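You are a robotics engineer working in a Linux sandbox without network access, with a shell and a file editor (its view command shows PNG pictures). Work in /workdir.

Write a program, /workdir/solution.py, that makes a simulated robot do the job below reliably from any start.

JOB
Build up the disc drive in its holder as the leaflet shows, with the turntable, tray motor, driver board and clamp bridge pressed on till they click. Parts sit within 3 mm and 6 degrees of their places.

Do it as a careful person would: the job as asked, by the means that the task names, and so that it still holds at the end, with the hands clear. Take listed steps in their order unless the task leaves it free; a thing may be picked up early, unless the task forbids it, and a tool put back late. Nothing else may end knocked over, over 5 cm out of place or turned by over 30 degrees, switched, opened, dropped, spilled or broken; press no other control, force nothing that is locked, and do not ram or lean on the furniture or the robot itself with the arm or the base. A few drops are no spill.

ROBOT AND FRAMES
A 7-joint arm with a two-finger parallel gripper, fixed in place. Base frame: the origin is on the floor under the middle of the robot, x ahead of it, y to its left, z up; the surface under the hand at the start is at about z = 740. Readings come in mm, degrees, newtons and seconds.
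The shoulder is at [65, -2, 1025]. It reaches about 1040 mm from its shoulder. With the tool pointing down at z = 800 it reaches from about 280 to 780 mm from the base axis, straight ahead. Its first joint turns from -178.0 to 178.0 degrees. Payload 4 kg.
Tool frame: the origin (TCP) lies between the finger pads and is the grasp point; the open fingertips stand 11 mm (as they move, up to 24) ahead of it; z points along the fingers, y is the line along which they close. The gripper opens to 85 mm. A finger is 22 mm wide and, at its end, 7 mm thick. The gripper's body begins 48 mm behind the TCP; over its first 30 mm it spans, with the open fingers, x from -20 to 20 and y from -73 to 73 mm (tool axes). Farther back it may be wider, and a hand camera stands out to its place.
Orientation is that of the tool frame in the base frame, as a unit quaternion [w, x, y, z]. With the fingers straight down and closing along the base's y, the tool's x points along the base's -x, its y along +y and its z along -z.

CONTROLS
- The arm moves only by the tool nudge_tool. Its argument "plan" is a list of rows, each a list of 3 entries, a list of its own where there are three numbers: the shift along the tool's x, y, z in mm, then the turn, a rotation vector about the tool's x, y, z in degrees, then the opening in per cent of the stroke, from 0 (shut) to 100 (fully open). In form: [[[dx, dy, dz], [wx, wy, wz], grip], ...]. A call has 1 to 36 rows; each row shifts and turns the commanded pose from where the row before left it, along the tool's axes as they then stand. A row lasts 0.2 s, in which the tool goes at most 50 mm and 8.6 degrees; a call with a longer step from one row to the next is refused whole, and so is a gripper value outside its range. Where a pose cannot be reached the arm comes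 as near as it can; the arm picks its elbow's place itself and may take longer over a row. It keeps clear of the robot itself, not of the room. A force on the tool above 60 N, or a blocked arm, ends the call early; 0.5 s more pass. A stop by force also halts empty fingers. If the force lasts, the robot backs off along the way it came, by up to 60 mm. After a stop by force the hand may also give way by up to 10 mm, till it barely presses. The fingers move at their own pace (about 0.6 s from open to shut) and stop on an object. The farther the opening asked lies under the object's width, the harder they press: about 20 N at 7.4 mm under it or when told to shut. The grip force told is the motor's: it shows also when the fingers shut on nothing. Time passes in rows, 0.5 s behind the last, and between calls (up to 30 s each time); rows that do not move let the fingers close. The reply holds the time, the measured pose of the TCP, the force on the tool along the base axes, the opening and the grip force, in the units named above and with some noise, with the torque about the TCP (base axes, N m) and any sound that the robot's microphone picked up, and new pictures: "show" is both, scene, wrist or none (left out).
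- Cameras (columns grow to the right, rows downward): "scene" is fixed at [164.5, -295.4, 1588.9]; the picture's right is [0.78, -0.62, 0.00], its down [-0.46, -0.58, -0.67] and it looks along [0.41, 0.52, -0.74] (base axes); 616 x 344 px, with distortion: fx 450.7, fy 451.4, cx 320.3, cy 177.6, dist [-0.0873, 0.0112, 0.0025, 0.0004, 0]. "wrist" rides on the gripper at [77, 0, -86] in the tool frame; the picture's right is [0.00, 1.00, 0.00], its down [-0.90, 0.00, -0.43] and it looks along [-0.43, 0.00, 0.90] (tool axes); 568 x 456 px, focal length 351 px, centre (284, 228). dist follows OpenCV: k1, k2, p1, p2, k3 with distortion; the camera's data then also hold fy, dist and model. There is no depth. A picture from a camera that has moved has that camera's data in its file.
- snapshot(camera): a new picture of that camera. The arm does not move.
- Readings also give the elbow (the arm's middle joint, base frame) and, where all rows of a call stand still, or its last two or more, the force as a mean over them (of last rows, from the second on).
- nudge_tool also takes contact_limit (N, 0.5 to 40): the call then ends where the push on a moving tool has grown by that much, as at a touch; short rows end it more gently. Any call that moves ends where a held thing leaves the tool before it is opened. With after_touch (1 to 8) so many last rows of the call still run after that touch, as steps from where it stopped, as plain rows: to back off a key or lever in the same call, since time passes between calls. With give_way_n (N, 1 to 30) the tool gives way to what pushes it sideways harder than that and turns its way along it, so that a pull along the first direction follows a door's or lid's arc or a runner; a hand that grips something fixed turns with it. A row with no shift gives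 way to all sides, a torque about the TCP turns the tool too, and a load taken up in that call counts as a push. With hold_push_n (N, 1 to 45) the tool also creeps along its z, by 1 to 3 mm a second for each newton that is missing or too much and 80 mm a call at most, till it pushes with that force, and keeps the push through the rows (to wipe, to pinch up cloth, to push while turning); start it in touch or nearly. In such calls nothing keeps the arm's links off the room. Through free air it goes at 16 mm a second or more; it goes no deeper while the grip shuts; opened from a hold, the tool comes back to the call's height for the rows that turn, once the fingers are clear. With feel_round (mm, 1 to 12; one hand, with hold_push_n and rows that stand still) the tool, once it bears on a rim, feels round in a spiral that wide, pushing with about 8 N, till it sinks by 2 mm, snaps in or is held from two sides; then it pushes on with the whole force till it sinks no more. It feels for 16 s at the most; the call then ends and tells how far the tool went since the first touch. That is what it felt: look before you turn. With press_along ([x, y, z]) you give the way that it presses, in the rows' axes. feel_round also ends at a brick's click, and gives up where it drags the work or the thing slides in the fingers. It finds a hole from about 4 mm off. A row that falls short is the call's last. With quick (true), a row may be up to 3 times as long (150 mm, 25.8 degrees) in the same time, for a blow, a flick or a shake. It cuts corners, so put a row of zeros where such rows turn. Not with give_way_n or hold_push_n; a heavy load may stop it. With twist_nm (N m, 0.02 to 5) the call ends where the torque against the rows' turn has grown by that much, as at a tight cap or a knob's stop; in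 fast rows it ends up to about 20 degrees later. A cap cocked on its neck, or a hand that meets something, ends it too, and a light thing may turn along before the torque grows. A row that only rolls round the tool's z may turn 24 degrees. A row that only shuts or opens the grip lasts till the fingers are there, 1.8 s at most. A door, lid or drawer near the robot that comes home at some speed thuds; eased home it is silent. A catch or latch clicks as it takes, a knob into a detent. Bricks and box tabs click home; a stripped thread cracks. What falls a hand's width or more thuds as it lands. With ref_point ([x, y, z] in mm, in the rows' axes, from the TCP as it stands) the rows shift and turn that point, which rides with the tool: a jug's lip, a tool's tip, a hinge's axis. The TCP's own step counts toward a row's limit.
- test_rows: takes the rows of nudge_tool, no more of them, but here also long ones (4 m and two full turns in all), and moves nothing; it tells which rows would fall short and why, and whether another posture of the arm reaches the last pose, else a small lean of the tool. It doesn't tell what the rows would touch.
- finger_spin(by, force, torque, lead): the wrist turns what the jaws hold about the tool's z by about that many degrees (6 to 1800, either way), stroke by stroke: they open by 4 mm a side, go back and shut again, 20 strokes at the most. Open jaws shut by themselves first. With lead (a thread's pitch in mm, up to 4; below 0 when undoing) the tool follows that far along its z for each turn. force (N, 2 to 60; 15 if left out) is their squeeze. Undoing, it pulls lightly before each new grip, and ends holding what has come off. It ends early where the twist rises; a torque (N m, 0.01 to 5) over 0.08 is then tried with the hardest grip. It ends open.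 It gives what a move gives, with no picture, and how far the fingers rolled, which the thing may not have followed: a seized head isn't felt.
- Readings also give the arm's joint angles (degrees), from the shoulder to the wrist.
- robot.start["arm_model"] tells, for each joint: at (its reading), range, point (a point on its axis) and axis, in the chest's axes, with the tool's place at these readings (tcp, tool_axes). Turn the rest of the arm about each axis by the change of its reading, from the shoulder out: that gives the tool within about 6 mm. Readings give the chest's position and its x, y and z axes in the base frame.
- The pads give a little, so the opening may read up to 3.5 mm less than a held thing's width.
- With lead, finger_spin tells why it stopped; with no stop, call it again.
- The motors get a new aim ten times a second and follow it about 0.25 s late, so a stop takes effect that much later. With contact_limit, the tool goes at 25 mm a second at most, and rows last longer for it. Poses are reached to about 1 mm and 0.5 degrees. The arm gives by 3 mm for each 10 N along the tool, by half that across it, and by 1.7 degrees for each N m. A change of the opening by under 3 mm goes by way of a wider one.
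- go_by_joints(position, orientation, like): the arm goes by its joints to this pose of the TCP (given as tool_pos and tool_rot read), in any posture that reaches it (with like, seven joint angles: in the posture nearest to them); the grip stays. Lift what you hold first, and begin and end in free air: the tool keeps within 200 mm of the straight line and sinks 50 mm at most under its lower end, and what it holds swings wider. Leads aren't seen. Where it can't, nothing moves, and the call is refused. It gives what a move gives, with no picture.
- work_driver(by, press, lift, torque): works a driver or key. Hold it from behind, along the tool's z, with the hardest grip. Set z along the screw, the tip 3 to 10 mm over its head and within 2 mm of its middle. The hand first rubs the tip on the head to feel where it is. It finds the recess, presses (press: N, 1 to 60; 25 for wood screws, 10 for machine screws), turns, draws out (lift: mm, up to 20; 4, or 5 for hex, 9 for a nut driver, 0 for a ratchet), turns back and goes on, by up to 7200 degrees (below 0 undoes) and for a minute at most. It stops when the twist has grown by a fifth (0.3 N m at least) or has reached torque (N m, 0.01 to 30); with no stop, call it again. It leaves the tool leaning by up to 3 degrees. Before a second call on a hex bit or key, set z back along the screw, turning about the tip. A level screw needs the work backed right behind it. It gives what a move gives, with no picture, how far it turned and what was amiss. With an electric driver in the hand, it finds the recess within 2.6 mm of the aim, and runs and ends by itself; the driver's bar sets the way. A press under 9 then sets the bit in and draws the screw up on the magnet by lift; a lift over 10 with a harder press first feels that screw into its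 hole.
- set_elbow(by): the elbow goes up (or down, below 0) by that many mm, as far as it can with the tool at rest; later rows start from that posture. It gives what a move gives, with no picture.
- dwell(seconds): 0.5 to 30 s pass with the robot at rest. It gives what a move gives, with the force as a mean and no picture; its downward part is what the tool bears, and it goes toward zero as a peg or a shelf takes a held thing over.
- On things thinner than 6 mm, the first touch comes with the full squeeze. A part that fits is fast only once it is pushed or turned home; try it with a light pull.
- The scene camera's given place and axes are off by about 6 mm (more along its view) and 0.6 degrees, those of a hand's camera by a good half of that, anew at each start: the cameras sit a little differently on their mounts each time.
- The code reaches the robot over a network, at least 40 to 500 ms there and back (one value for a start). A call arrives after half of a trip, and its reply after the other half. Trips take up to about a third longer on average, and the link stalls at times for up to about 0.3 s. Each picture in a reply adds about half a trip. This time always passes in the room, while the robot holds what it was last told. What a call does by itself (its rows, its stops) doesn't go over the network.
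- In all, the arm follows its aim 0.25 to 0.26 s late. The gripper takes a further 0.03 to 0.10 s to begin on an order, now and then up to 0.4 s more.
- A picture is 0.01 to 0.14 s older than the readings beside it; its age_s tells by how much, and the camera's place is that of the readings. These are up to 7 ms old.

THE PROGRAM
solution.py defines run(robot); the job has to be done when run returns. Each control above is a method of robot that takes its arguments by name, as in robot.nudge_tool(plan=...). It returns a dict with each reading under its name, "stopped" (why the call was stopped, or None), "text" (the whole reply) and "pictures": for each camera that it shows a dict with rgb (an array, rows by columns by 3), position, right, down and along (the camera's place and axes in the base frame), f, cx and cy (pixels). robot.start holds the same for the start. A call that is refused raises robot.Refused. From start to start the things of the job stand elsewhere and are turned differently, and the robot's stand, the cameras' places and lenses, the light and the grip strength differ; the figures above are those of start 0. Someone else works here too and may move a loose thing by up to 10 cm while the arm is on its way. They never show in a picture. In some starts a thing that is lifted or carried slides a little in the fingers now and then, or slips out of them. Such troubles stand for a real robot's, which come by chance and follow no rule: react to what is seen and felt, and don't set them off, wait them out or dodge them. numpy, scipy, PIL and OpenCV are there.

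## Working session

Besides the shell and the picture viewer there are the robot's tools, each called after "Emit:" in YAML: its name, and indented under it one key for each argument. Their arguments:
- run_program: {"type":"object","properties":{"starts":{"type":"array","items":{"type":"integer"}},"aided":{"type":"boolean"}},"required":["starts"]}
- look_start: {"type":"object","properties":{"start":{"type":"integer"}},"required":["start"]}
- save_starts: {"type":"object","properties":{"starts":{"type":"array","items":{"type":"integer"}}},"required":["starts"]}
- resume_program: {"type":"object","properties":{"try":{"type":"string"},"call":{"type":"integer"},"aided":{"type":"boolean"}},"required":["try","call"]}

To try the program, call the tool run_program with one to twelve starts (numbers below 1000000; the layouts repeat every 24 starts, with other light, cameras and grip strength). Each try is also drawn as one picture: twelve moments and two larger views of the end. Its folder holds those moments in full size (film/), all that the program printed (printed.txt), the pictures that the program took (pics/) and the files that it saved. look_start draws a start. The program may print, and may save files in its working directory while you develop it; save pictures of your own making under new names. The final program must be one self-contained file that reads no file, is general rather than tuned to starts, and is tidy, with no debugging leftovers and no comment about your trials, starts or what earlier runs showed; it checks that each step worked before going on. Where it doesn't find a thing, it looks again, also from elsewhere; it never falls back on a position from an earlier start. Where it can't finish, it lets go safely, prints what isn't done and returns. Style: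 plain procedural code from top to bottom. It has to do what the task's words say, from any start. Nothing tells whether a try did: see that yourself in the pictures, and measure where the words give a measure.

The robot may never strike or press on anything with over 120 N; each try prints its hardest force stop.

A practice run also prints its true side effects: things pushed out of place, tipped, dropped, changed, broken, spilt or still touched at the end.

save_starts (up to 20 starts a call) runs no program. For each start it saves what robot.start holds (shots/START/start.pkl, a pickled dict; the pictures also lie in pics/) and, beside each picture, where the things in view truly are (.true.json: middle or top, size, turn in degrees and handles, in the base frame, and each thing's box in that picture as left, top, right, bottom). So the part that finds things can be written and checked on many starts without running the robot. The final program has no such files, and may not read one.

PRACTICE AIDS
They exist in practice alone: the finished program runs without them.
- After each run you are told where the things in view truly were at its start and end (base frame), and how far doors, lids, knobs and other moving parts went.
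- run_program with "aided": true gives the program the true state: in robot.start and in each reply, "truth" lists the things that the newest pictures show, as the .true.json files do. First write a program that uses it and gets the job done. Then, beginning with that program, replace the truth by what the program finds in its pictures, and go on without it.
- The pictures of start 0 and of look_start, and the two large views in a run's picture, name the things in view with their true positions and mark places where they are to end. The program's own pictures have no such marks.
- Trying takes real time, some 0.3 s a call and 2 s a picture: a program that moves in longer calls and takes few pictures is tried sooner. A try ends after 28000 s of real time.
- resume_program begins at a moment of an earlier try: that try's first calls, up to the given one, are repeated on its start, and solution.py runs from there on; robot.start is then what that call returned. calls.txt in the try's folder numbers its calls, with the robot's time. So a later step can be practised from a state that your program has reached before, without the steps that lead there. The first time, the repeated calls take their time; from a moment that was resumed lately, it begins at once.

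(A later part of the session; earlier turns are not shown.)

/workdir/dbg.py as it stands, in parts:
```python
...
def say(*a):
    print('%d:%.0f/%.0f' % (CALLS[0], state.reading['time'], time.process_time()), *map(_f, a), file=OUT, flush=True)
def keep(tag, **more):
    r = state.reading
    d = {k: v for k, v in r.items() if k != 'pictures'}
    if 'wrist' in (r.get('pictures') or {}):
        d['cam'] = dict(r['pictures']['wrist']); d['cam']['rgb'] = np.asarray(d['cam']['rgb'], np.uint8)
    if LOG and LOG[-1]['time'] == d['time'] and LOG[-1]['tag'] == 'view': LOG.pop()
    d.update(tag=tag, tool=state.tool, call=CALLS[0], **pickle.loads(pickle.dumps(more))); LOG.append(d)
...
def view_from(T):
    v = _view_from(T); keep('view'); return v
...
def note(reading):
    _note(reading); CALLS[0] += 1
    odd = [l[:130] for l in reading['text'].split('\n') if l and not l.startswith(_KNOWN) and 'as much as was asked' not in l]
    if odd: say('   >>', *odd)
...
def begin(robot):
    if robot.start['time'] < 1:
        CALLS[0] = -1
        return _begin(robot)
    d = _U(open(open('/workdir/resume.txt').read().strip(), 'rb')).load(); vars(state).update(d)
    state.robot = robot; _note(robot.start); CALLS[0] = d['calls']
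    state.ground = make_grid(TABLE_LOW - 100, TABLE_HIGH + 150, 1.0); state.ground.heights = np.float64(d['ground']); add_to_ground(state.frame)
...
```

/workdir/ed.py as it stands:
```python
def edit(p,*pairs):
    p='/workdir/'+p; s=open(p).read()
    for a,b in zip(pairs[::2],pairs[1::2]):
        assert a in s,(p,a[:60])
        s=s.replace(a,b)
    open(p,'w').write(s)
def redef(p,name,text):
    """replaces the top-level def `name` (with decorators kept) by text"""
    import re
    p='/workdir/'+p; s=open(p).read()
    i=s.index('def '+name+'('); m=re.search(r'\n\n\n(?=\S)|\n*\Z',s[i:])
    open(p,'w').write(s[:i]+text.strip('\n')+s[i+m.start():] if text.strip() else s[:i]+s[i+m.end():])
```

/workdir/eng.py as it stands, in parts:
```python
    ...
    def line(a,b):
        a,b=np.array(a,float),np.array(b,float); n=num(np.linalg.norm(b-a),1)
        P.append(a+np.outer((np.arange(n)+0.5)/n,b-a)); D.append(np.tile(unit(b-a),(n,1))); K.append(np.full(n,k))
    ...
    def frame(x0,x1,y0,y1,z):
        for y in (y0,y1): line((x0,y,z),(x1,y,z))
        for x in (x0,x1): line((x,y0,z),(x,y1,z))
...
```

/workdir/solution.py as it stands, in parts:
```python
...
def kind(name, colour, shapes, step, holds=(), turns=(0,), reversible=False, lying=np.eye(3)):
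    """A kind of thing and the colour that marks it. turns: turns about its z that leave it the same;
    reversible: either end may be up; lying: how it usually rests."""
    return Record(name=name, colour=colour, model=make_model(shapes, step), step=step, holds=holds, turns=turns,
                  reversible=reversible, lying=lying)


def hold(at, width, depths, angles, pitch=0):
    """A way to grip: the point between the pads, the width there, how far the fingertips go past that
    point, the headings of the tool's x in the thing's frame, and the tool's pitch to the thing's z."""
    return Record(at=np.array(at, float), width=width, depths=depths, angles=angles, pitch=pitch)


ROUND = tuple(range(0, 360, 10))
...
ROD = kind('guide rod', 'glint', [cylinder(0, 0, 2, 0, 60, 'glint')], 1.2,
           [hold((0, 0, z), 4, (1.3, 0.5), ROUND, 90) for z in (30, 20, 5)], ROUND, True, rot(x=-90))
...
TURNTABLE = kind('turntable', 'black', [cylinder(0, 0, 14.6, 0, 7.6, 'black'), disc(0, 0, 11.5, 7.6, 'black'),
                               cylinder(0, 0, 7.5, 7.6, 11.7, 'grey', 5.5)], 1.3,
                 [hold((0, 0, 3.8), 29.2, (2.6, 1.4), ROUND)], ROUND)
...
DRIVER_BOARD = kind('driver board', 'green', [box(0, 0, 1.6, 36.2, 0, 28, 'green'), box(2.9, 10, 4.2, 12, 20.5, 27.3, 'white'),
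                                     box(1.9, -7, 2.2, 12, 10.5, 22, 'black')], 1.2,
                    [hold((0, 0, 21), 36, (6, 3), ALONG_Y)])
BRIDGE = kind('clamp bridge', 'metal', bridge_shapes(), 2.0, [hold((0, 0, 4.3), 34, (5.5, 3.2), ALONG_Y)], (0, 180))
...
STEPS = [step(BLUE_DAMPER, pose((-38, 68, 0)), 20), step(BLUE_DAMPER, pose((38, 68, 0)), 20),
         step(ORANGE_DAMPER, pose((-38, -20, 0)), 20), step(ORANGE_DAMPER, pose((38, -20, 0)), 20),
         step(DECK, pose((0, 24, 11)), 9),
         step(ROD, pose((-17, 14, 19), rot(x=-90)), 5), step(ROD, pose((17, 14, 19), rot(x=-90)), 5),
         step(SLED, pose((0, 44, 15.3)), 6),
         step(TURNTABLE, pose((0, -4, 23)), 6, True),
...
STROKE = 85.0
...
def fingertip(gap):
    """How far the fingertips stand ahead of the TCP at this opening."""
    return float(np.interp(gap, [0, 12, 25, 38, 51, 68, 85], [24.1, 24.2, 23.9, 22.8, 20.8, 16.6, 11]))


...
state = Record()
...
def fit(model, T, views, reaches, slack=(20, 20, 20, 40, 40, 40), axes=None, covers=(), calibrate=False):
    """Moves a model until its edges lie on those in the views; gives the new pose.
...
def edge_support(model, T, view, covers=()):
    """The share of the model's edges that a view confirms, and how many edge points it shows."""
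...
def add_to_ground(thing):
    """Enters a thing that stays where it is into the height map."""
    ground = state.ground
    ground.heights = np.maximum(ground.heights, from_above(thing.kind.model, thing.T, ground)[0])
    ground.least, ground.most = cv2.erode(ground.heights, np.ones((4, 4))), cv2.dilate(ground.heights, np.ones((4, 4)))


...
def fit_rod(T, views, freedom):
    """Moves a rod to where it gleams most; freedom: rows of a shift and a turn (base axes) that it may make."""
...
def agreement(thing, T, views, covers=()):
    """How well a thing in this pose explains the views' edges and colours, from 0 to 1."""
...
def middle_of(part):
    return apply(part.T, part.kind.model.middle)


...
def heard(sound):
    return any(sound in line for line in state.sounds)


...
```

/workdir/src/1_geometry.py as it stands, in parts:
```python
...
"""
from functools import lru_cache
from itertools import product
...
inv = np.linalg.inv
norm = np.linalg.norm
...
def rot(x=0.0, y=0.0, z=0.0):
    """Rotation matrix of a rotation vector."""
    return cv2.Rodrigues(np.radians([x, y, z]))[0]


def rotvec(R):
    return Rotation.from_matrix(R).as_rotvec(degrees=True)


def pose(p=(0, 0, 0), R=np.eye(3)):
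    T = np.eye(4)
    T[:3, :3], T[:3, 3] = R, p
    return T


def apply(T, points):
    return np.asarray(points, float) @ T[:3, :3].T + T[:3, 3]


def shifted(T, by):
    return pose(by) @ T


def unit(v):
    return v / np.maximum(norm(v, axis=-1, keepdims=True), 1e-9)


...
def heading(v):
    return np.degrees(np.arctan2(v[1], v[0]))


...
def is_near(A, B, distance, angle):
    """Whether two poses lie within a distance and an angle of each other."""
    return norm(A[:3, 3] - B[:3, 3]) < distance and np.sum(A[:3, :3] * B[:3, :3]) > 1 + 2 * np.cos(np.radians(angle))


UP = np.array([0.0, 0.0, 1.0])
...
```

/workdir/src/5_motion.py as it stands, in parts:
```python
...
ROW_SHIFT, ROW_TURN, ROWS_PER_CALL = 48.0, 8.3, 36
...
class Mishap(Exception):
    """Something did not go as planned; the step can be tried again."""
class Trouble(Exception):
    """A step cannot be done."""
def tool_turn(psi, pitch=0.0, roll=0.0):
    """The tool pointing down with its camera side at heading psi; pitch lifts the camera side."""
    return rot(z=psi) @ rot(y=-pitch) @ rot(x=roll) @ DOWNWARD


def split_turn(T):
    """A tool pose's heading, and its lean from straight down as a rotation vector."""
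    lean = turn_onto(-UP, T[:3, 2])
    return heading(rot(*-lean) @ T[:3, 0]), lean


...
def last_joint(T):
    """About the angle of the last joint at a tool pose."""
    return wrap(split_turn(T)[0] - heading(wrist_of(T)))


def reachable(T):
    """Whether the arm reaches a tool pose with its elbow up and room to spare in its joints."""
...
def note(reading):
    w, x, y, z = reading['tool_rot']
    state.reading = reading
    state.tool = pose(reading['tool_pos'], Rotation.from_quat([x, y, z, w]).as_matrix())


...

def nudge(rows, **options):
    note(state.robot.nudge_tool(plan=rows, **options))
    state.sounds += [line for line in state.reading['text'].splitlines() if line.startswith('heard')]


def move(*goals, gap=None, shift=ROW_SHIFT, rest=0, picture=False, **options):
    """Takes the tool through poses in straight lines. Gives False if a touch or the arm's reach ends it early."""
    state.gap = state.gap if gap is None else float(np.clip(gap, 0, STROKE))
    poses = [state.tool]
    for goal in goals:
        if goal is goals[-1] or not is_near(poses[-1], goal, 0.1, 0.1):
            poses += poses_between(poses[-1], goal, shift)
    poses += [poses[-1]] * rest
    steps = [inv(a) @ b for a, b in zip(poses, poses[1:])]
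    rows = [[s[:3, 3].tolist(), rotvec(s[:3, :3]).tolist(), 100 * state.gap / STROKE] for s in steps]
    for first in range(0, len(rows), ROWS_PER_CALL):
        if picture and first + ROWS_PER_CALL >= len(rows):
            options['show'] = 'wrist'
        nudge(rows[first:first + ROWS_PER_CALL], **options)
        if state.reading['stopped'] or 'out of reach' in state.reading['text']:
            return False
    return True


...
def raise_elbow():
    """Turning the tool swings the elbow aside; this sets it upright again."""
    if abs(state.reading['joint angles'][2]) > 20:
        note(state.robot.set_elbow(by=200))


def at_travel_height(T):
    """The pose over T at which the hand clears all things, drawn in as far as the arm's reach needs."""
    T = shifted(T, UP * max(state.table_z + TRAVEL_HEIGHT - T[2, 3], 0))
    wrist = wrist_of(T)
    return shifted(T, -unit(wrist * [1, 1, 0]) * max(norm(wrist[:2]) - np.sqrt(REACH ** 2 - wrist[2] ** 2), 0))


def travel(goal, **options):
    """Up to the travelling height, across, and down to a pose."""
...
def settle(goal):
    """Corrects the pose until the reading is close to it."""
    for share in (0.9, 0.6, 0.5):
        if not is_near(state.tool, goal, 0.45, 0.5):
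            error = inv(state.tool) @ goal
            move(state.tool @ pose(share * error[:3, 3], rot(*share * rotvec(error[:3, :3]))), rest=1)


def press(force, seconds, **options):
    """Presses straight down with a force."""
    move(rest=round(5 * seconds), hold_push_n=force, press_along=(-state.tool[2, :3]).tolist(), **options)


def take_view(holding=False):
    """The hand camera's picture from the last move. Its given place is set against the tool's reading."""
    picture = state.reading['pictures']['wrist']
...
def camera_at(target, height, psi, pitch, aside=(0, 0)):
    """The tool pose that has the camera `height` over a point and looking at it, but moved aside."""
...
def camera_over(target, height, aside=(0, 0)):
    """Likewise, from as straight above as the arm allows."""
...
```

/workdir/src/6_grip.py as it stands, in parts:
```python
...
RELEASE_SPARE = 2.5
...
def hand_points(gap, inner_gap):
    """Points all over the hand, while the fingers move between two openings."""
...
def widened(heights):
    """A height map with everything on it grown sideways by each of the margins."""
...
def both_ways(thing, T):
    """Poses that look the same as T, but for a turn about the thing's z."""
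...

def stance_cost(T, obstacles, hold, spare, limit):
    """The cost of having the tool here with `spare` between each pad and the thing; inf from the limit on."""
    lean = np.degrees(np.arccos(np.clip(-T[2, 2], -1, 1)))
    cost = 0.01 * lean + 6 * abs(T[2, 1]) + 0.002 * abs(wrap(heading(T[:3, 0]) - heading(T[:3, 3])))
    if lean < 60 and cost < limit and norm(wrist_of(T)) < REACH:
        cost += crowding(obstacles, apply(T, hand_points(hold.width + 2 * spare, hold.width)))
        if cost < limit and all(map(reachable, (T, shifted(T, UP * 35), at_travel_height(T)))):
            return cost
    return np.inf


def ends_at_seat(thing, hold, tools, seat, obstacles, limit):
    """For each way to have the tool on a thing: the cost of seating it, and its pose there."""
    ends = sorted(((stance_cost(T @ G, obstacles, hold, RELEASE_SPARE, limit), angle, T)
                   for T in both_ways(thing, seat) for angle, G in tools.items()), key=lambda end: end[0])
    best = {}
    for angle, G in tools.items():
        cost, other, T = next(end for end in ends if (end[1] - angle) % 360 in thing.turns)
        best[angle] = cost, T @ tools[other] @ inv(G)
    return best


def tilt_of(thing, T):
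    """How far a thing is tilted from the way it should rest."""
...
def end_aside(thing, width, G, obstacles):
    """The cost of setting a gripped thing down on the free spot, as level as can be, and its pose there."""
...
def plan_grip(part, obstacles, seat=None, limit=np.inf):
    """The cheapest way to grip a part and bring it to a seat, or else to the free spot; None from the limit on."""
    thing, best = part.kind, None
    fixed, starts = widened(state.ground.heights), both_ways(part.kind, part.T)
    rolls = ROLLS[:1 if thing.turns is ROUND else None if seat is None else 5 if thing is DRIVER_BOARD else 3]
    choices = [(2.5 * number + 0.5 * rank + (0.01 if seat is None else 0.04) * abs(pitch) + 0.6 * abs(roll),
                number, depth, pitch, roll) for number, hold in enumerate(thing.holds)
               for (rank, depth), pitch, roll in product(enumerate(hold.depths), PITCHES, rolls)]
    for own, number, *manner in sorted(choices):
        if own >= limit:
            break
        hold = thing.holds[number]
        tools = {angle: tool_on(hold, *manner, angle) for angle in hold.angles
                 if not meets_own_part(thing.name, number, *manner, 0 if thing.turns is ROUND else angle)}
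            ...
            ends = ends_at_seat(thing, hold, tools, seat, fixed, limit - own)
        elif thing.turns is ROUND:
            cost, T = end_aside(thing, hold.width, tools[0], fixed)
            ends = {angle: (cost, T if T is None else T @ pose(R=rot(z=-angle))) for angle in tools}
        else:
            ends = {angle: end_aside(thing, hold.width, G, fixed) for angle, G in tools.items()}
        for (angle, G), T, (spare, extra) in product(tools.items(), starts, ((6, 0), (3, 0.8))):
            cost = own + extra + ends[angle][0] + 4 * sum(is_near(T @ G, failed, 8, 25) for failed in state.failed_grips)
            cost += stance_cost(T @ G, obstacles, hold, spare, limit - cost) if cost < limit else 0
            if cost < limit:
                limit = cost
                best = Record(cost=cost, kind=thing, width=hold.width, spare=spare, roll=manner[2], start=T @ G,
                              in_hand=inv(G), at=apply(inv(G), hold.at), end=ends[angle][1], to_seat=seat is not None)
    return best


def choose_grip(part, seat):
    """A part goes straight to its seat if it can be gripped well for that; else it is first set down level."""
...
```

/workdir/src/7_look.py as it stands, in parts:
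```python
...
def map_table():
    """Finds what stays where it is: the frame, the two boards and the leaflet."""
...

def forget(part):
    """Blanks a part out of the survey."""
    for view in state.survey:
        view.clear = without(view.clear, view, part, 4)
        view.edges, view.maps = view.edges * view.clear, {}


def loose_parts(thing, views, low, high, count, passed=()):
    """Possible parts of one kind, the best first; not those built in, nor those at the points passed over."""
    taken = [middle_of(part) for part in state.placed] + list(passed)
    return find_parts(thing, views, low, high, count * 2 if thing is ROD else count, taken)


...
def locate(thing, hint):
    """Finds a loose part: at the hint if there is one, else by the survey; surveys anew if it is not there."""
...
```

```bash
cd /workdir; cat > src/8_job.py <<'E'
# ---------------------------------------------------------------- handling the parts

def holds_part(grip):
    return max(grip.width - 5, 1.5) < state.reading['finger_gap'] < grip.width + 5


def check_held(grip):
    if not holds_part(grip):
        raise Mishap('the %s is not between the fingers' % grip.kind.name)


def let_go(spare=RELEASE_SPARE):
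    """Opens the fingers a little and draws them up."""
    move(gap=state.reading['finger_gap'] + 2 * spare, rest=4)
    move(shifted(state.tool, UP * 30), shift=8, rest=1, picture=True)


def pick(part, grip):
    """Grips a part, if it still lies as it was seen, and lifts it."""
    T = grip.start
    back = unit(UP - T[:3, 1] * T[2, 1])
    travel(shifted(T, back * 26), gap=grip.width + 2 * grip.spare, rest=2, picture=True)
    seen = agreement(part.kind, part.T, [take_view()], state.covers)
    say('before grip', seen)
    keep('before', kind=part.kind.name, T=part.T)
    if seen < 0.2 * part.score and not any(norm(middle_of(part) - point) < 2 for point in state.doubted):
        state.doubted.append(middle_of(part))
        raise Mishap('the %s is no longer where it was seen' % part.kind.name)
    state.failed_grips.append(T)
    move(shifted(T, back * 16), shift=10)
    settle(shifted(T, back * 16))
    move(shifted(T, -back * 2 * (part.kind is ROD)), shift=4, contact_limit=3)
    say('down', state.tool[:3, 3] - T[:3, 3])
    if (state.tool[:3, 3] - T[:3, 3]) @ back > 2.2:
        move(shifted(state.tool, back * 25), shift=8)
        raise Mishap('the fingers met something on the way down')
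    move(gap=0, rest=4)
    say('shut', state.reading['finger_gap'], state.reading['force'])
    check_held(grip)
    grip.in_hand[:3, 3] += [1, 0, 1] * apply(inv(state.tool), T[:3, 3])
    move(shifted(state.tool, UP * 36), shift=6, rest=1, picture=True)
    look_in_hand(grip)
    state.failed_grips.pop()


def fit_in_hand(grip, T, view, slack):
    """A held part fitted to a view: it may only shift in the pads' plane and turn about the closing line."""
    if grip.kind is ROD:
        T = fit_rod(T, [view], [(*state.tool[:3, 0] / 2, 0, 0, 0)])
    slacks = (0.7, 0.3, slack, 0.3 + abs(grip.roll), 3 * slack, 0.5)
    T = fit(grip.kind.model, T, [view], (4, 3, 2, 1.5), slacks, state.tool @ pose(grip.at))
    return edge_support(grip.kind.model, T, view)[0], T


def look_in_hand(grip):
    """Measures how a part sits in the fingers, also if it has slid or turned there."""
    check_held(grip)
    view, T, pad = take_view(True), state.tool @ grip.in_hand, state.tool @ pose(grip.at)
    keep('hand', grip=grip.in_hand, kind=grip.kind.name)
    support, best = fit_in_hand(grip, T, view, 0.1)
    say('   first', support)
    for x, z, turn in product((-6, -3, 0, 3, 6), (-2, 0, 2), (-10, 0, 10)) if support < 0.55 else ():
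        other, fitted = fit_in_hand(grip, pad @ pose((x, 0, z), rot(y=turn)) @ inv(pad) @ T, view, 0.5)
        other -= 0.1 + 0.01 * abs(z) + 0.004 * abs(turn)
        if other > support:
            support, best = other, fitted
    say('in hand', state.reading['finger_gap'], support, (inv(pad) @ best @ inv(T) @ pad)[:3, 3], rotvec((inv(pad) @ best @ inv(T) @ pad)[:3, :3]))
    grip.in_hand = inv(state.tool) @ best


def set_down(grip):
    """Sets the held part down outside the drive and lets go."""
    T = grip.end @ inv(grip.in_hand)
    travel(shifted(T, UP * 25), rest=1)
    check_held(grip)
    move(shifted(T, -UP * 4), shift=3, contact_limit=3)
    say('aside', state.tool[:3, 3] - T[:3, 3])
    let_go(6)


def clicked():
    """Whether the last sound was that of a catch taking."""
    return state.sounds[-1:] == ['snap']


def insert(step, grip):
    """Lowers the held part into its seat, feeling for the way in; says whether it got there."""
    T = grip.end @ inv(grip.in_hand)
    move(shifted(T, UP * (step.entry + 2)), shift=5)
    settle(shifted(T, UP * (step.entry + 2)))
    state.sounds.append('start')
    move(shifted(T, -UP * 3), shift=3, contact_limit=4)
    say('lowered', state.tool[:3, 3] - T[:3, 3], state.reading['force'])
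    for force, options in ((6, {}), (8, {'feel_round': 3})):
        check_held(grip)
        if clicked() or state.tool[2, 3] - T[2, 3] < (2.5 if step.clicks else 1.2):
            break
        press(force, 2, **options)
        say('pushed', force, state.tool[:3, 3] - T[:3, 3], state.reading['force'])
    if norm(state.reading['force']) > 7:
        press(3, 2)
    return clicked() or state.tool[2, 3] - T[2, 3] < max(2.5, step.entry / 3)


def build_in(step, grip):
    """Carries the held part to its seat and puts it in; after a miss it looks again and tries anew."""
    for _ in range(3):
        travel(shifted(grip.end @ inv(grip.in_hand), UP * (step.entry + 12)), rest=1, picture=True)
        look_in_hand(grip)
        if insert(step, grip):
            return let_go()
        move(shifted(state.tool, UP * (step.entry + 6)), shift=4)
    raise Mishap('the %s would not go in' % step.kind.name)


def press_home(step):
    """Presses on a part with the shut fingertips, harder each time, until it clicks."""
    top = apply(seat_of(step), UP * step.kind.model.corners[:, 2].max())
    turns = [tool_turn(heading(state.frame.T[:3, 0]) + psi, pitch) for psi in (0, 180, 90, 270) for pitch in (0, 8, 16)]
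    obstacles = widened(state.ground.heights)
    T = min((pose(top + UP - R[:, 2] * fingertip(0), R) for R in turns),
            key=lambda T: stance_cost(T, obstacles, 0, 0, np.inf) + 5 * norm(T[:2, 2]))
    travel(shifted(T, UP * 20), gap=0, rest=3)
    move(shifted(T, UP * 6), shift=5)
    settle(shifted(T, UP * 6))
    state.sounds.append('start')
    for force in (5, 10, 20):
        if not clicked():
            move(shifted(T, -UP * 18), shift=2, contact_limit=force)
            say('pressed', force, state.tool[:3, 3] - T[:3, 3])
    move(shifted(T, UP * 30), shift=6, rest=1)


def check_seated(step):
    """Looks at the part just let go from two sides, and raises a mishap unless it lies in its seat."""
    thing, seat = step.kind, seat_of(step)
    middle, views = apply(seat, thing.model.middle), [take_view()]
    keep('released', kind=thing.name, T=seat)
    psi = split_turn(state.tool)[0]
    poses = [camera_at(middle, 170, psi + side, pitch) for pitch in (8, 20, -8) for side in (70, -70)]
    views.append(view_from(min(poses, key=lambda T: (not reachable(T), abs(last_joint(T)) > 100))))
    keep('seat', kind=thing.name, T=seat)
    T = fit(thing.model, seat, views, (5, 4, 3, 2, 1.5), (2, 2, 2, 1, 1, 2), covers=state.covers)
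    support = np.mean([edge_support(thing.model, T, view, state.covers)[0] for view in views])
    say('seated', support, agreement(thing, T, views, state.covers), (apply(T, thing.model.middle) - middle) @ state.frame.T[:3, :3], rotvec(T[:3, :3] @ seat[:3, :3].T))
    if support < 0.3 or not is_in_seat(step, T):
        raise Mishap('the %s is not seen in its seat' % thing.name)


def is_in_seat(step, T):
    """Whether a part in this pose sits well within what the job allows."""
    seat, middle = seat_of(step), step.kind.model.middle
    return any(norm(apply(A, middle) - apply(seat, middle)) < 2.5 and is_near(A @ pose(R=rot(z=turn)), seat, np.inf, 5)
               for A in both_ways(step.kind, T) for turn in (range(0, 360, 2) if step.kind.turns is ROUND else step.kind.turns))


def recover(part, grip):
    """After a mishap: puts down whatever is still held. Gives the point near which the part should be."""
    if grip and state.gap == 0 and holds_part(grip):
        spot = end_aside(grip.kind, grip.width, inv(grip.in_hand), widened(state.ground.heights))[1]
        grip.end = part.T if spot is None or grip.kind is DRIVER_BOARD else spot
        set_down(grip)
        return apply(grip.end, grip.kind.model.middle)
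    point = np.r_[apply(state.tool, UP * fingertip(state.gap))[:2], state.table_z + 8]
    let_go()
    return point


def install(step):
    """Does one step of the leaflet, and goes at it anew after a mishap."""
    hint, state.failed_grips, state.doubted = None, [], []
    for _ in range(9):
        part = grip = None
        try:
            raise_elbow()
            part = locate(step.kind, hint)
            if not step.clicks and is_in_seat(step, part.T):
                return
            grip = choose_grip(part, seat_of(step))
            if grip is None:
                raise Trouble('the %s cannot be reached' % step.kind.name)
            say(step.kind.name, part.score, middle_of(part), 'tilt', tilt_of(part.kind, part.T), 'cost', grip.cost, grip.to_seat, grip.width, grip.spare, grip.roll, split_turn(grip.start), split_turn(grip.end @ inv(grip.in_hand)))
            pick(part, grip)
            if not grip.to_seat:
                set_down(grip)
                hint = state.free_spot
                continue
            build_in(step, grip)
            check_seated(step)
            if step.clicks and not clicked():
                press_home(step)
                if not clicked():
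                    raise Mishap('the %s did not click' % step.kind.name)
            return
        except Mishap as mishap:
            say('MISHAP', mishap)
            print('Trying again:', mishap)
            hint = recover(part, grip)
    raise Trouble('the %s could not be put in' % step.kind.name)


def secure_catches(done):
    """Presses once more on the parts that have clicked in before and can still be got at."""
    covered = any(step.kind is BRIDGE for step in done)
    for step in done[:-1]:
        if step.clicks and not (covered and step.kind is TURNTABLE):
            press_home(step)


def begin(robot):
    state.robot, state.gap, state.table_z = robot, STROKE, 740.0
    state.sounds, state.placed, state.offsets, state.leaflet = [], [], [], []
    note(robot.start)
    map_table()
    say('frame', state.frame.T[:3, 3], heading(state.frame.T[:3, 0]), len(state.boards), 'spot', state.free_spot)


def run(robot):
    try:
        begin(robot)
        for step in STEPS[len(state.placed):]:
            state.sounds = []
            install(step)
            state.placed.append(Record(kind=step.kind, T=seat_of(step)))
            state.covers.append(state.placed[-1])
            add_to_ground(state.placed[-1])
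            if state.sounds.count('snap') - state.sounds.count('pop') < step.clicks:
                secure_catches(STEPS[:len(state.placed)])
        print('The drive is built up.')
    except (Trouble, Mishap, robot.Refused) as trouble:
        say('TROUBLE', trouble)
        print('Stopped, because %s. Not built in: %s.'
              % (trouble, ', '.join(step.kind.name for step in STEPS[len(state.placed):]) or 'nothing'))
    move(shifted(at_travel_height(state.tool), UP * 0))
    view_from(camera_over(state.frame.T[:3, 3], 230))


E
cat > /tmp/e.py <<'E'
import sys; sys.path.insert(0,'/workdir')
from ed import *
edit('src/1_geometry.py','from functools','import re\nfrom functools')
edit('src/5_motion.py',"""    state.reading = reading
""","""    state.reading = reading
    state.sounds += re.findall('snap|pop', ' '.join(re.findall('^heard.*', reading['text'], re.M)))
""","""def nudge(rows, **options):
    note(state.robot.nudge_tool(plan=rows, **options))
    state.sounds += [line for line in state.reading['text'].splitlines() if line.startswith('heard')]


""","","        nudge(rows[first:first + ROWS_PER_CALL], **options)","        note(state.robot.nudge_tool(plan=rows[first:first + ROWS_PER_CALL], **options))")
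edit('src/6_grip.py',"def stance_cost(T, obstacles, hold, spare, limit):","def stance_cost(T, obstacles, width, spare, limit):",
"hand_points(hold.width + 2 * spare, hold.width)))\n        if","hand_points(width + 2 * spare, width)))\n        if",
"stance_cost(T @ G, obstacles, hold, RELEASE_SPARE","stance_cost(T @ G, obstacles, hold.width, RELEASE_SPARE",
"stance_cost(T @ G, obstacles, hold, spare","stance_cost(T @ G, obstacles, hold.width, spare",
"(0.01 if seat is None else 0.04)","(0.01 if seat is None else 0.09)")
edit('src/7_look.py',"def forget(part):","""def seat_of(step):
    return state.frame.T @ step.seat


def forget(part):""","""def loose_parts(thing, views, low, high, count, passed=()):
    \"\"\"Possible parts of one kind, the best first; not those built in, nor those at the points passed over.\"\"\"
    taken = [middle_of(part) for part in state.placed] + list(passed)""","""def loose_parts(thing, views, low, high, count):
    \"\"\"Possible parts of one kind, the best first; not those built in.\"\"\"
    taken = [middle_of(part) for part in state.placed]""")
edit('dbg.py',"    state.robot = robot; _note","    state.robot = robot; state.sounds = []; _note")
E
python /tmp/e.py; cat > mk.sh <<'E'
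#!/bin/bash
# with arguments: development build; without: the final program
if [ $# -gt 0 ]; then cat src/[0-9]*.py "$@" > solution.py
else cat src/[0-9]*.py | grep -v -E '^ *(say|keep)\(' | python -c "import sys; print(sys.stdin.read().rstrip())" > solution.py; fi
E
: > only.txt; sh mk.sh dbg.py; python -c "import ast;ast.parse(open('solution.py').read())"; python -m pyflakes solution.py 2>&1 | head
```

```text
python3.13: No module named pyflakes
```

Emit:
run_program:
  starts: [12,17,0,1]

```text
start 12: the program ran to its end; ended at 656 s after 244 calls; force stops 0; side effects: none; picture: runs/018_start12/film.png
truly, at the start (base frame, mm): orange damper middle [403.0, 167.0, 745.0], turned 129.0 degrees; orange damper middle [431.0, -136.0, 745.0], turned 29.0 degrees; blue damper middle [437.0, 322.0, 745.0], turned 115.0 degrees; blue damper middle [768.0, -84.0, 745.0], turned -175.0 degrees; motor deck middle [574.0, 417.0, 759.0], turned -127.0 degrees; guide rod middle [744.0, -50.0, 742.0], turned -157.0 degrees; guide rod middle [733.0, -187.0, 742.0], turned 102.0 degrees; laser sled middle [422.0, 39.0, 748.0], turned 139.0 degrees; large gear middle [728.0, 92.0, 746.0], turned 71.0 degrees; double gear middle [638.0, -18.0, 757.0], turned 57.0 degrees; disc clamper middle [655.0, -198.0, 749.0], turned 50.0 degrees; turntable middle [398.0, -222.0, 746.0], turned -77.0 degrees; tray motor middle [497.0, 21.0, 757.0], turned -75.0 degrees; driver board middle [680.0, -112.0, 762.0], turned -90.0 degrees; clamp bridge middle [683.0, 332.0, 762.0], turned -85.0 degrees; parts board middle [595.0, -55.0, 751.0], turned -90.0 degrees
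truly, at the end (base frame, mm): motor deck middle [593.0, 151.0, 768.0], turned -90.0 degrees; guide rod middle [744.0, -50.0, 742.0], turned -157.0 degrees; guide rod middle [748.0, -202.0, 742.0], turned -79.0 degrees; laser sled middle [422.0, 39.0, 748.0], turned 139.0 degrees; large gear middle [728.0, 92.0, 746.0], turned 71.0 degrees; double gear middle [638.0, -18.0, 757.0], turned 57.0 degrees; disc clamper middle [655.0, -198.0, 749.0], turned 50.0 degrees; turntable middle [398.0, -222.0, 746.0], turned -77.0 degrees; tray motor middle [497.0, 21.0, 757.0], turned -75.0 degrees; driver board middle [680.0, -112.0, 762.0], turned -90.0 degrees; clamp bridge middle [683.0, 332.0, 762.0], turned -85.0 degrees; drive frame middle [570.0, 151.0, 770.0], turned -90.0 degrees; parts board middle [595.0, -55.0, 751.0], turned -90.0 degrees; parts board middle [618.0, 327.0, 749.0], turned -85.0 degrees; disc drive leaflet middle [879.0, 167.0, 873.0], turned -91.0 degrees; white plug middle [516.0, -242.0, 746.0], turned 90.0 degrees
Trying again: the guide rod is not between the fingers
Trying again: the guide rod is not between the fingers
Trying again: the guide rod is not between the fingers
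Trying again: the guide rod is not between the fingers
Trying again: the guide rod is not between the fingers
Trying again: the guide rod is not between the fingers
Trying again: the guide rod is not between the fingers
Trying again: the fingers met something on the way down
Trying again: the guide rod is no longer where it was seen
Stopped, because the guide rod could not be put in. Not built in: guide rod, guide rod, laser sled, turntable, large gear, tray motor, double gear, driver board, clamp bridge, disc clamper.

start 17: the program ran to its end; ended at 845 s after 295 calls; force stops 1, the hardest at 78 N; side effects: none; picture: runs/018_start17/film.png
truly, at the start (base frame, mm): orange damper middle [724.0, 192.0, 745.0], turned -52.0 degrees; orange damper middle [513.0, -14.0, 753.0], turned 8.0 degrees; blue damper middle [737.0, 344.0, 745.0], turned -62.0 degrees; blue damper middle [635.0, 118.0, 753.0], turned 77.0 degrees; motor deck middle [368.0, 459.0, 764.0], turned 6.0 degrees; guide rod middle [403.0, -23.0, 742.0], turned -157.0 degrees; guide rod middle [606.0, -102.0, 742.0], turned -175.0 degrees; laser sled middle [797.0, -63.0, 748.0], turned -151.0 degrees; large gear middle [433.0, 120.0, 746.0], turned 164.0 degrees; double gear middle [591.0, 87.0, 757.0], turned -19.0 degrees; disc clamper middle [557.0, 135.0, 757.0], turned 87.0 degrees; turntable middle [513.0, -80.0, 746.0], turned -171.0 degrees; tray motor middle [435.0, 291.0, 750.0], turned 117.0 degrees; driver board middle [680.0, -12.0, 762.0], turned -90.0 degrees; red plug middle [475.0, -156.0, 746.0], turned 90.0 degrees; white plug middle [516.0, -142.0, 746.0], turned 90.0 degrees
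truly, at the end (base frame, mm): motor deck middle [594.0, 249.0, 768.0], turned -90.0 degrees; guide rod middle [614.0, 266.0, 767.0], turned -90.0 degrees; guide rod middle [624.0, 279.0, 763.0], turned -88.0 degrees; laser sled middle [797.0, -63.0, 748.0], turned -151.0 degrees; large gear middle [433.0, 120.0, 746.0], turned 164.0 degrees; double gear middle [591.0, 87.0, 757.0], turned -19.0 degrees; disc clamper middle [557.0, 135.0, 757.0], turned 87.0 degrees; turntable middle [513.0, -80.0, 746.0], turned -171.0 degrees; tray motor middle [435.0, 291.0, 750.0], turned 117.0 degrees; driver board middle [680.0, -12.0, 762.0], turned -90.0 degrees; clamp bridge middle [543.0, 461.0, 762.0], turned -78.0 degrees; drive frame middle [570.0, 250.0, 770.0], turned -90.0 degrees; parts board middle [595.0, 45.0, 751.0], turned -90.0 degrees; parts board middle [479.0, 448.0, 749.0], turned -78.0 degrees; white plug middle [516.0, -142.0, 746.0], turned 90.0 degrees; orange plug middle [598.0, -140.0, 746.0], turned 90.0 degrees
Trying again: the motor deck is no longer where it was seen
Trying again: the guide rod is not seen in its seat
Trying again: the arm was stopped on its way
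Stopped, because no guide rod was found. Not built in: guide rod, laser sled, turntable, large gear, tray motor, double gear, driver board, clamp bridge, disc clamper.

start 0: the program ran to its end; ended at 1079 s after 414 calls; force stops 3, the hardest at 65 N; side effects: none; picture: runs/018_start0/film.png
truly, at the start (base frame, mm): orange damper middle [366.0, 367.0, 745.0], turned -132.0 degrees; orange damper middle [753.0, 100.0, 745.0], turned 79.0 degrees; blue damper middle [428.0, 175.0, 745.0], turned 175.0 degrees; blue damper middle [403.0, 135.0, 745.0], turned 7.0 degrees; motor deck middle [568.0, 535.0, 765.0], turned 90.0 degrees; guide rod middle [442.0, 372.0, 742.0], turned -25.0 degrees; guide rod middle [682.0, 85.0, 750.0], turned -68.0 degrees; laser sled middle [603.0, 204.0, 751.0], turned -169.0 degrees; large gear middle [766.0, 5.0, 746.0], turned -49.0 degrees; double gear middle [518.0, 95.0, 757.0], turned 18.0 degrees; disc clamper middle [535.0, 185.0, 757.0], turned 103.0 degrees; turntable middle [737.0, 305.0, 746.0], turned 114.0 degrees; tray motor middle [464.0, 15.0, 753.0], turned 93.0 degrees; driver board middle [680.0, 38.0, 762.0], turned -90.0 degrees; clamp bridge middle [678.0, 492.0, 762.0], turned -90.0 degrees
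truly, at the end (base frame, mm): motor deck middle [593.0, 300.0, 768.0], turned -90.0 degrees; guide rod middle [613.0, 317.0, 767.0], turned -90.0 degrees; guide rod middle [613.0, 282.0, 767.0], turned -90.0 degrees; laser sled middle [604.0, 299.0, 771.0], turned -91.0 degrees; large gear middle [512.0, 270.0, 754.0], turned -19.0 degrees; double gear middle [512.0, 297.0, 757.0], turned 57.0 degrees; disc clamper middle [566.0, 300.0, 795.0], turned 84.0 degrees; tray motor middle [512.0, 320.0, 758.0], turned 149.0 degrees; driver board middle [512.0, 345.0, 762.0], turned -90.0 degrees; clamp bridge middle [566.0, 300.0, 792.0], turned -90.0 degrees; drive frame middle [570.0, 300.0, 770.0], turned -90.0 degrees; parts board middle [595.0, 95.0, 751.0], turned -90.0 degrees; parts board middle [613.0, 492.0, 749.0], turned -90.0 degrees; disc drive leaflet middle [815.0, 180.0, 888.0], turned -60.0 degrees; white plug middle [516.0, -92.0, 746.0], turned 90.0 degrees; orange plug middle [598.0, -90.0, 746.0], turned 90.0 degrees
Trying again: the arm was stopped on its way
Trying again: the arm was stopped on its way
Trying again: the arm was stopped on its way
Trying again: the arm was stopped on its way
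The drive is built up.

start 1: the program ran to its end; ended at 947 s after 317 calls; force stops 0; side effects: none; picture: runs/018_start1/film.png
truly, at the start (base frame, mm): orange damper middle [430.0, 167.0, 745.0], turned -74.0 degrees; orange damper middle [884.0, -4.0, 745.0], turned -45.0 degrees; blue damper middle [591.0, 54.0, 753.0], turned 55.0 degrees; blue damper middle [536.0, 178.0, 745.0], turned -94.0 degrees; motor deck middle [557.0, 495.0, 767.0], turned 105.0 degrees; guide rod middle [703.0, -33.0, 742.0], turned 136.0 degrees; guide rod middle [654.0, 126.0, 750.0], turned 98.0 degrees; laser sled middle [875.0, 57.0, 748.0], turned 82.0 degrees; large gear middle [503.0, 335.0, 746.0], turned -100.0 degrees; double gear middle [482.0, -46.0, 749.0], turned 53.0 degrees; disc clamper middle [637.0, -34.0, 749.0], turned -63.0 degrees; turntable middle [484.0, 179.0, 746.0], turned -26.0 degrees; tray motor middle [757.0, 101.0, 757.0], turned -90.0 degrees; driver board middle [780.0, 38.0, 762.0], turned -90.0 degrees; clamp bridge middle [667.0, 476.0, 762.0], turned -118.0 degrees; drive frame middle [670.0, 300.0, 770.0], turned -90.0 degrees
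truly, at the end (base frame, mm): orange damper middle [343.0, 206.0, 748.0], turned 117.0 degrees; orange damper middle [360.0, 280.0, 748.0], turned 94.0 degrees; blue damper middle [275.0, 300.0, 748.0], turned -145.0 degrees; blue damper middle [257.0, 226.0, 748.0], turned 48.0 degrees; motor deck middle [557.0, 495.0, 767.0], turned 105.0 degrees; guide rod middle [703.0, -33.0, 742.0], turned 136.0 degrees; guide rod middle [654.0, 126.0, 750.0], turned 98.0 degrees; laser sled middle [875.0, 57.0, 748.0], turned 82.0 degrees; large gear middle [503.0, 335.0, 746.0], turned -100.0 degrees; double gear middle [482.0, -46.0, 749.0], turned 53.0 degrees; disc clamper middle [637.0, -34.0, 749.0], turned -63.0 degrees; turntable middle [484.0, 179.0, 746.0], turned -26.0 degrees; tray motor middle [757.0, 101.0, 757.0], turned -90.0 degrees; driver board middle [780.0, 38.0, 762.0], turned -90.0 degrees; clamp bridge middle [667.0, 476.0, 762.0], turned -118.0 degrees; parts board middle [695.0, 95.0, 751.0], turned -90.0 degrees
Trying again: the orange damper would not go in
Trying again: the orange damper is no longer where it was seen
Trying again: the orange damper is no longer where it was seen
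Trying again: the orange damper is no longer where it was seen
Trying again: the orange damper is no longer where it was seen
Trying again: the orange damper is no longer where it was seen
Trying again: the fingers met something on the way down
Trying again: the orange damper is no longer where it was seen
Trying again: the orange damper is no longer where it was seen
Stopped, because the orange damper could not be put in. Not built in: orange damper, motor deck, guide rod, guide rod, laser sled, turntable, large gear, tray motor, double gear, driver board, clamp bridge, disc clamper.
```

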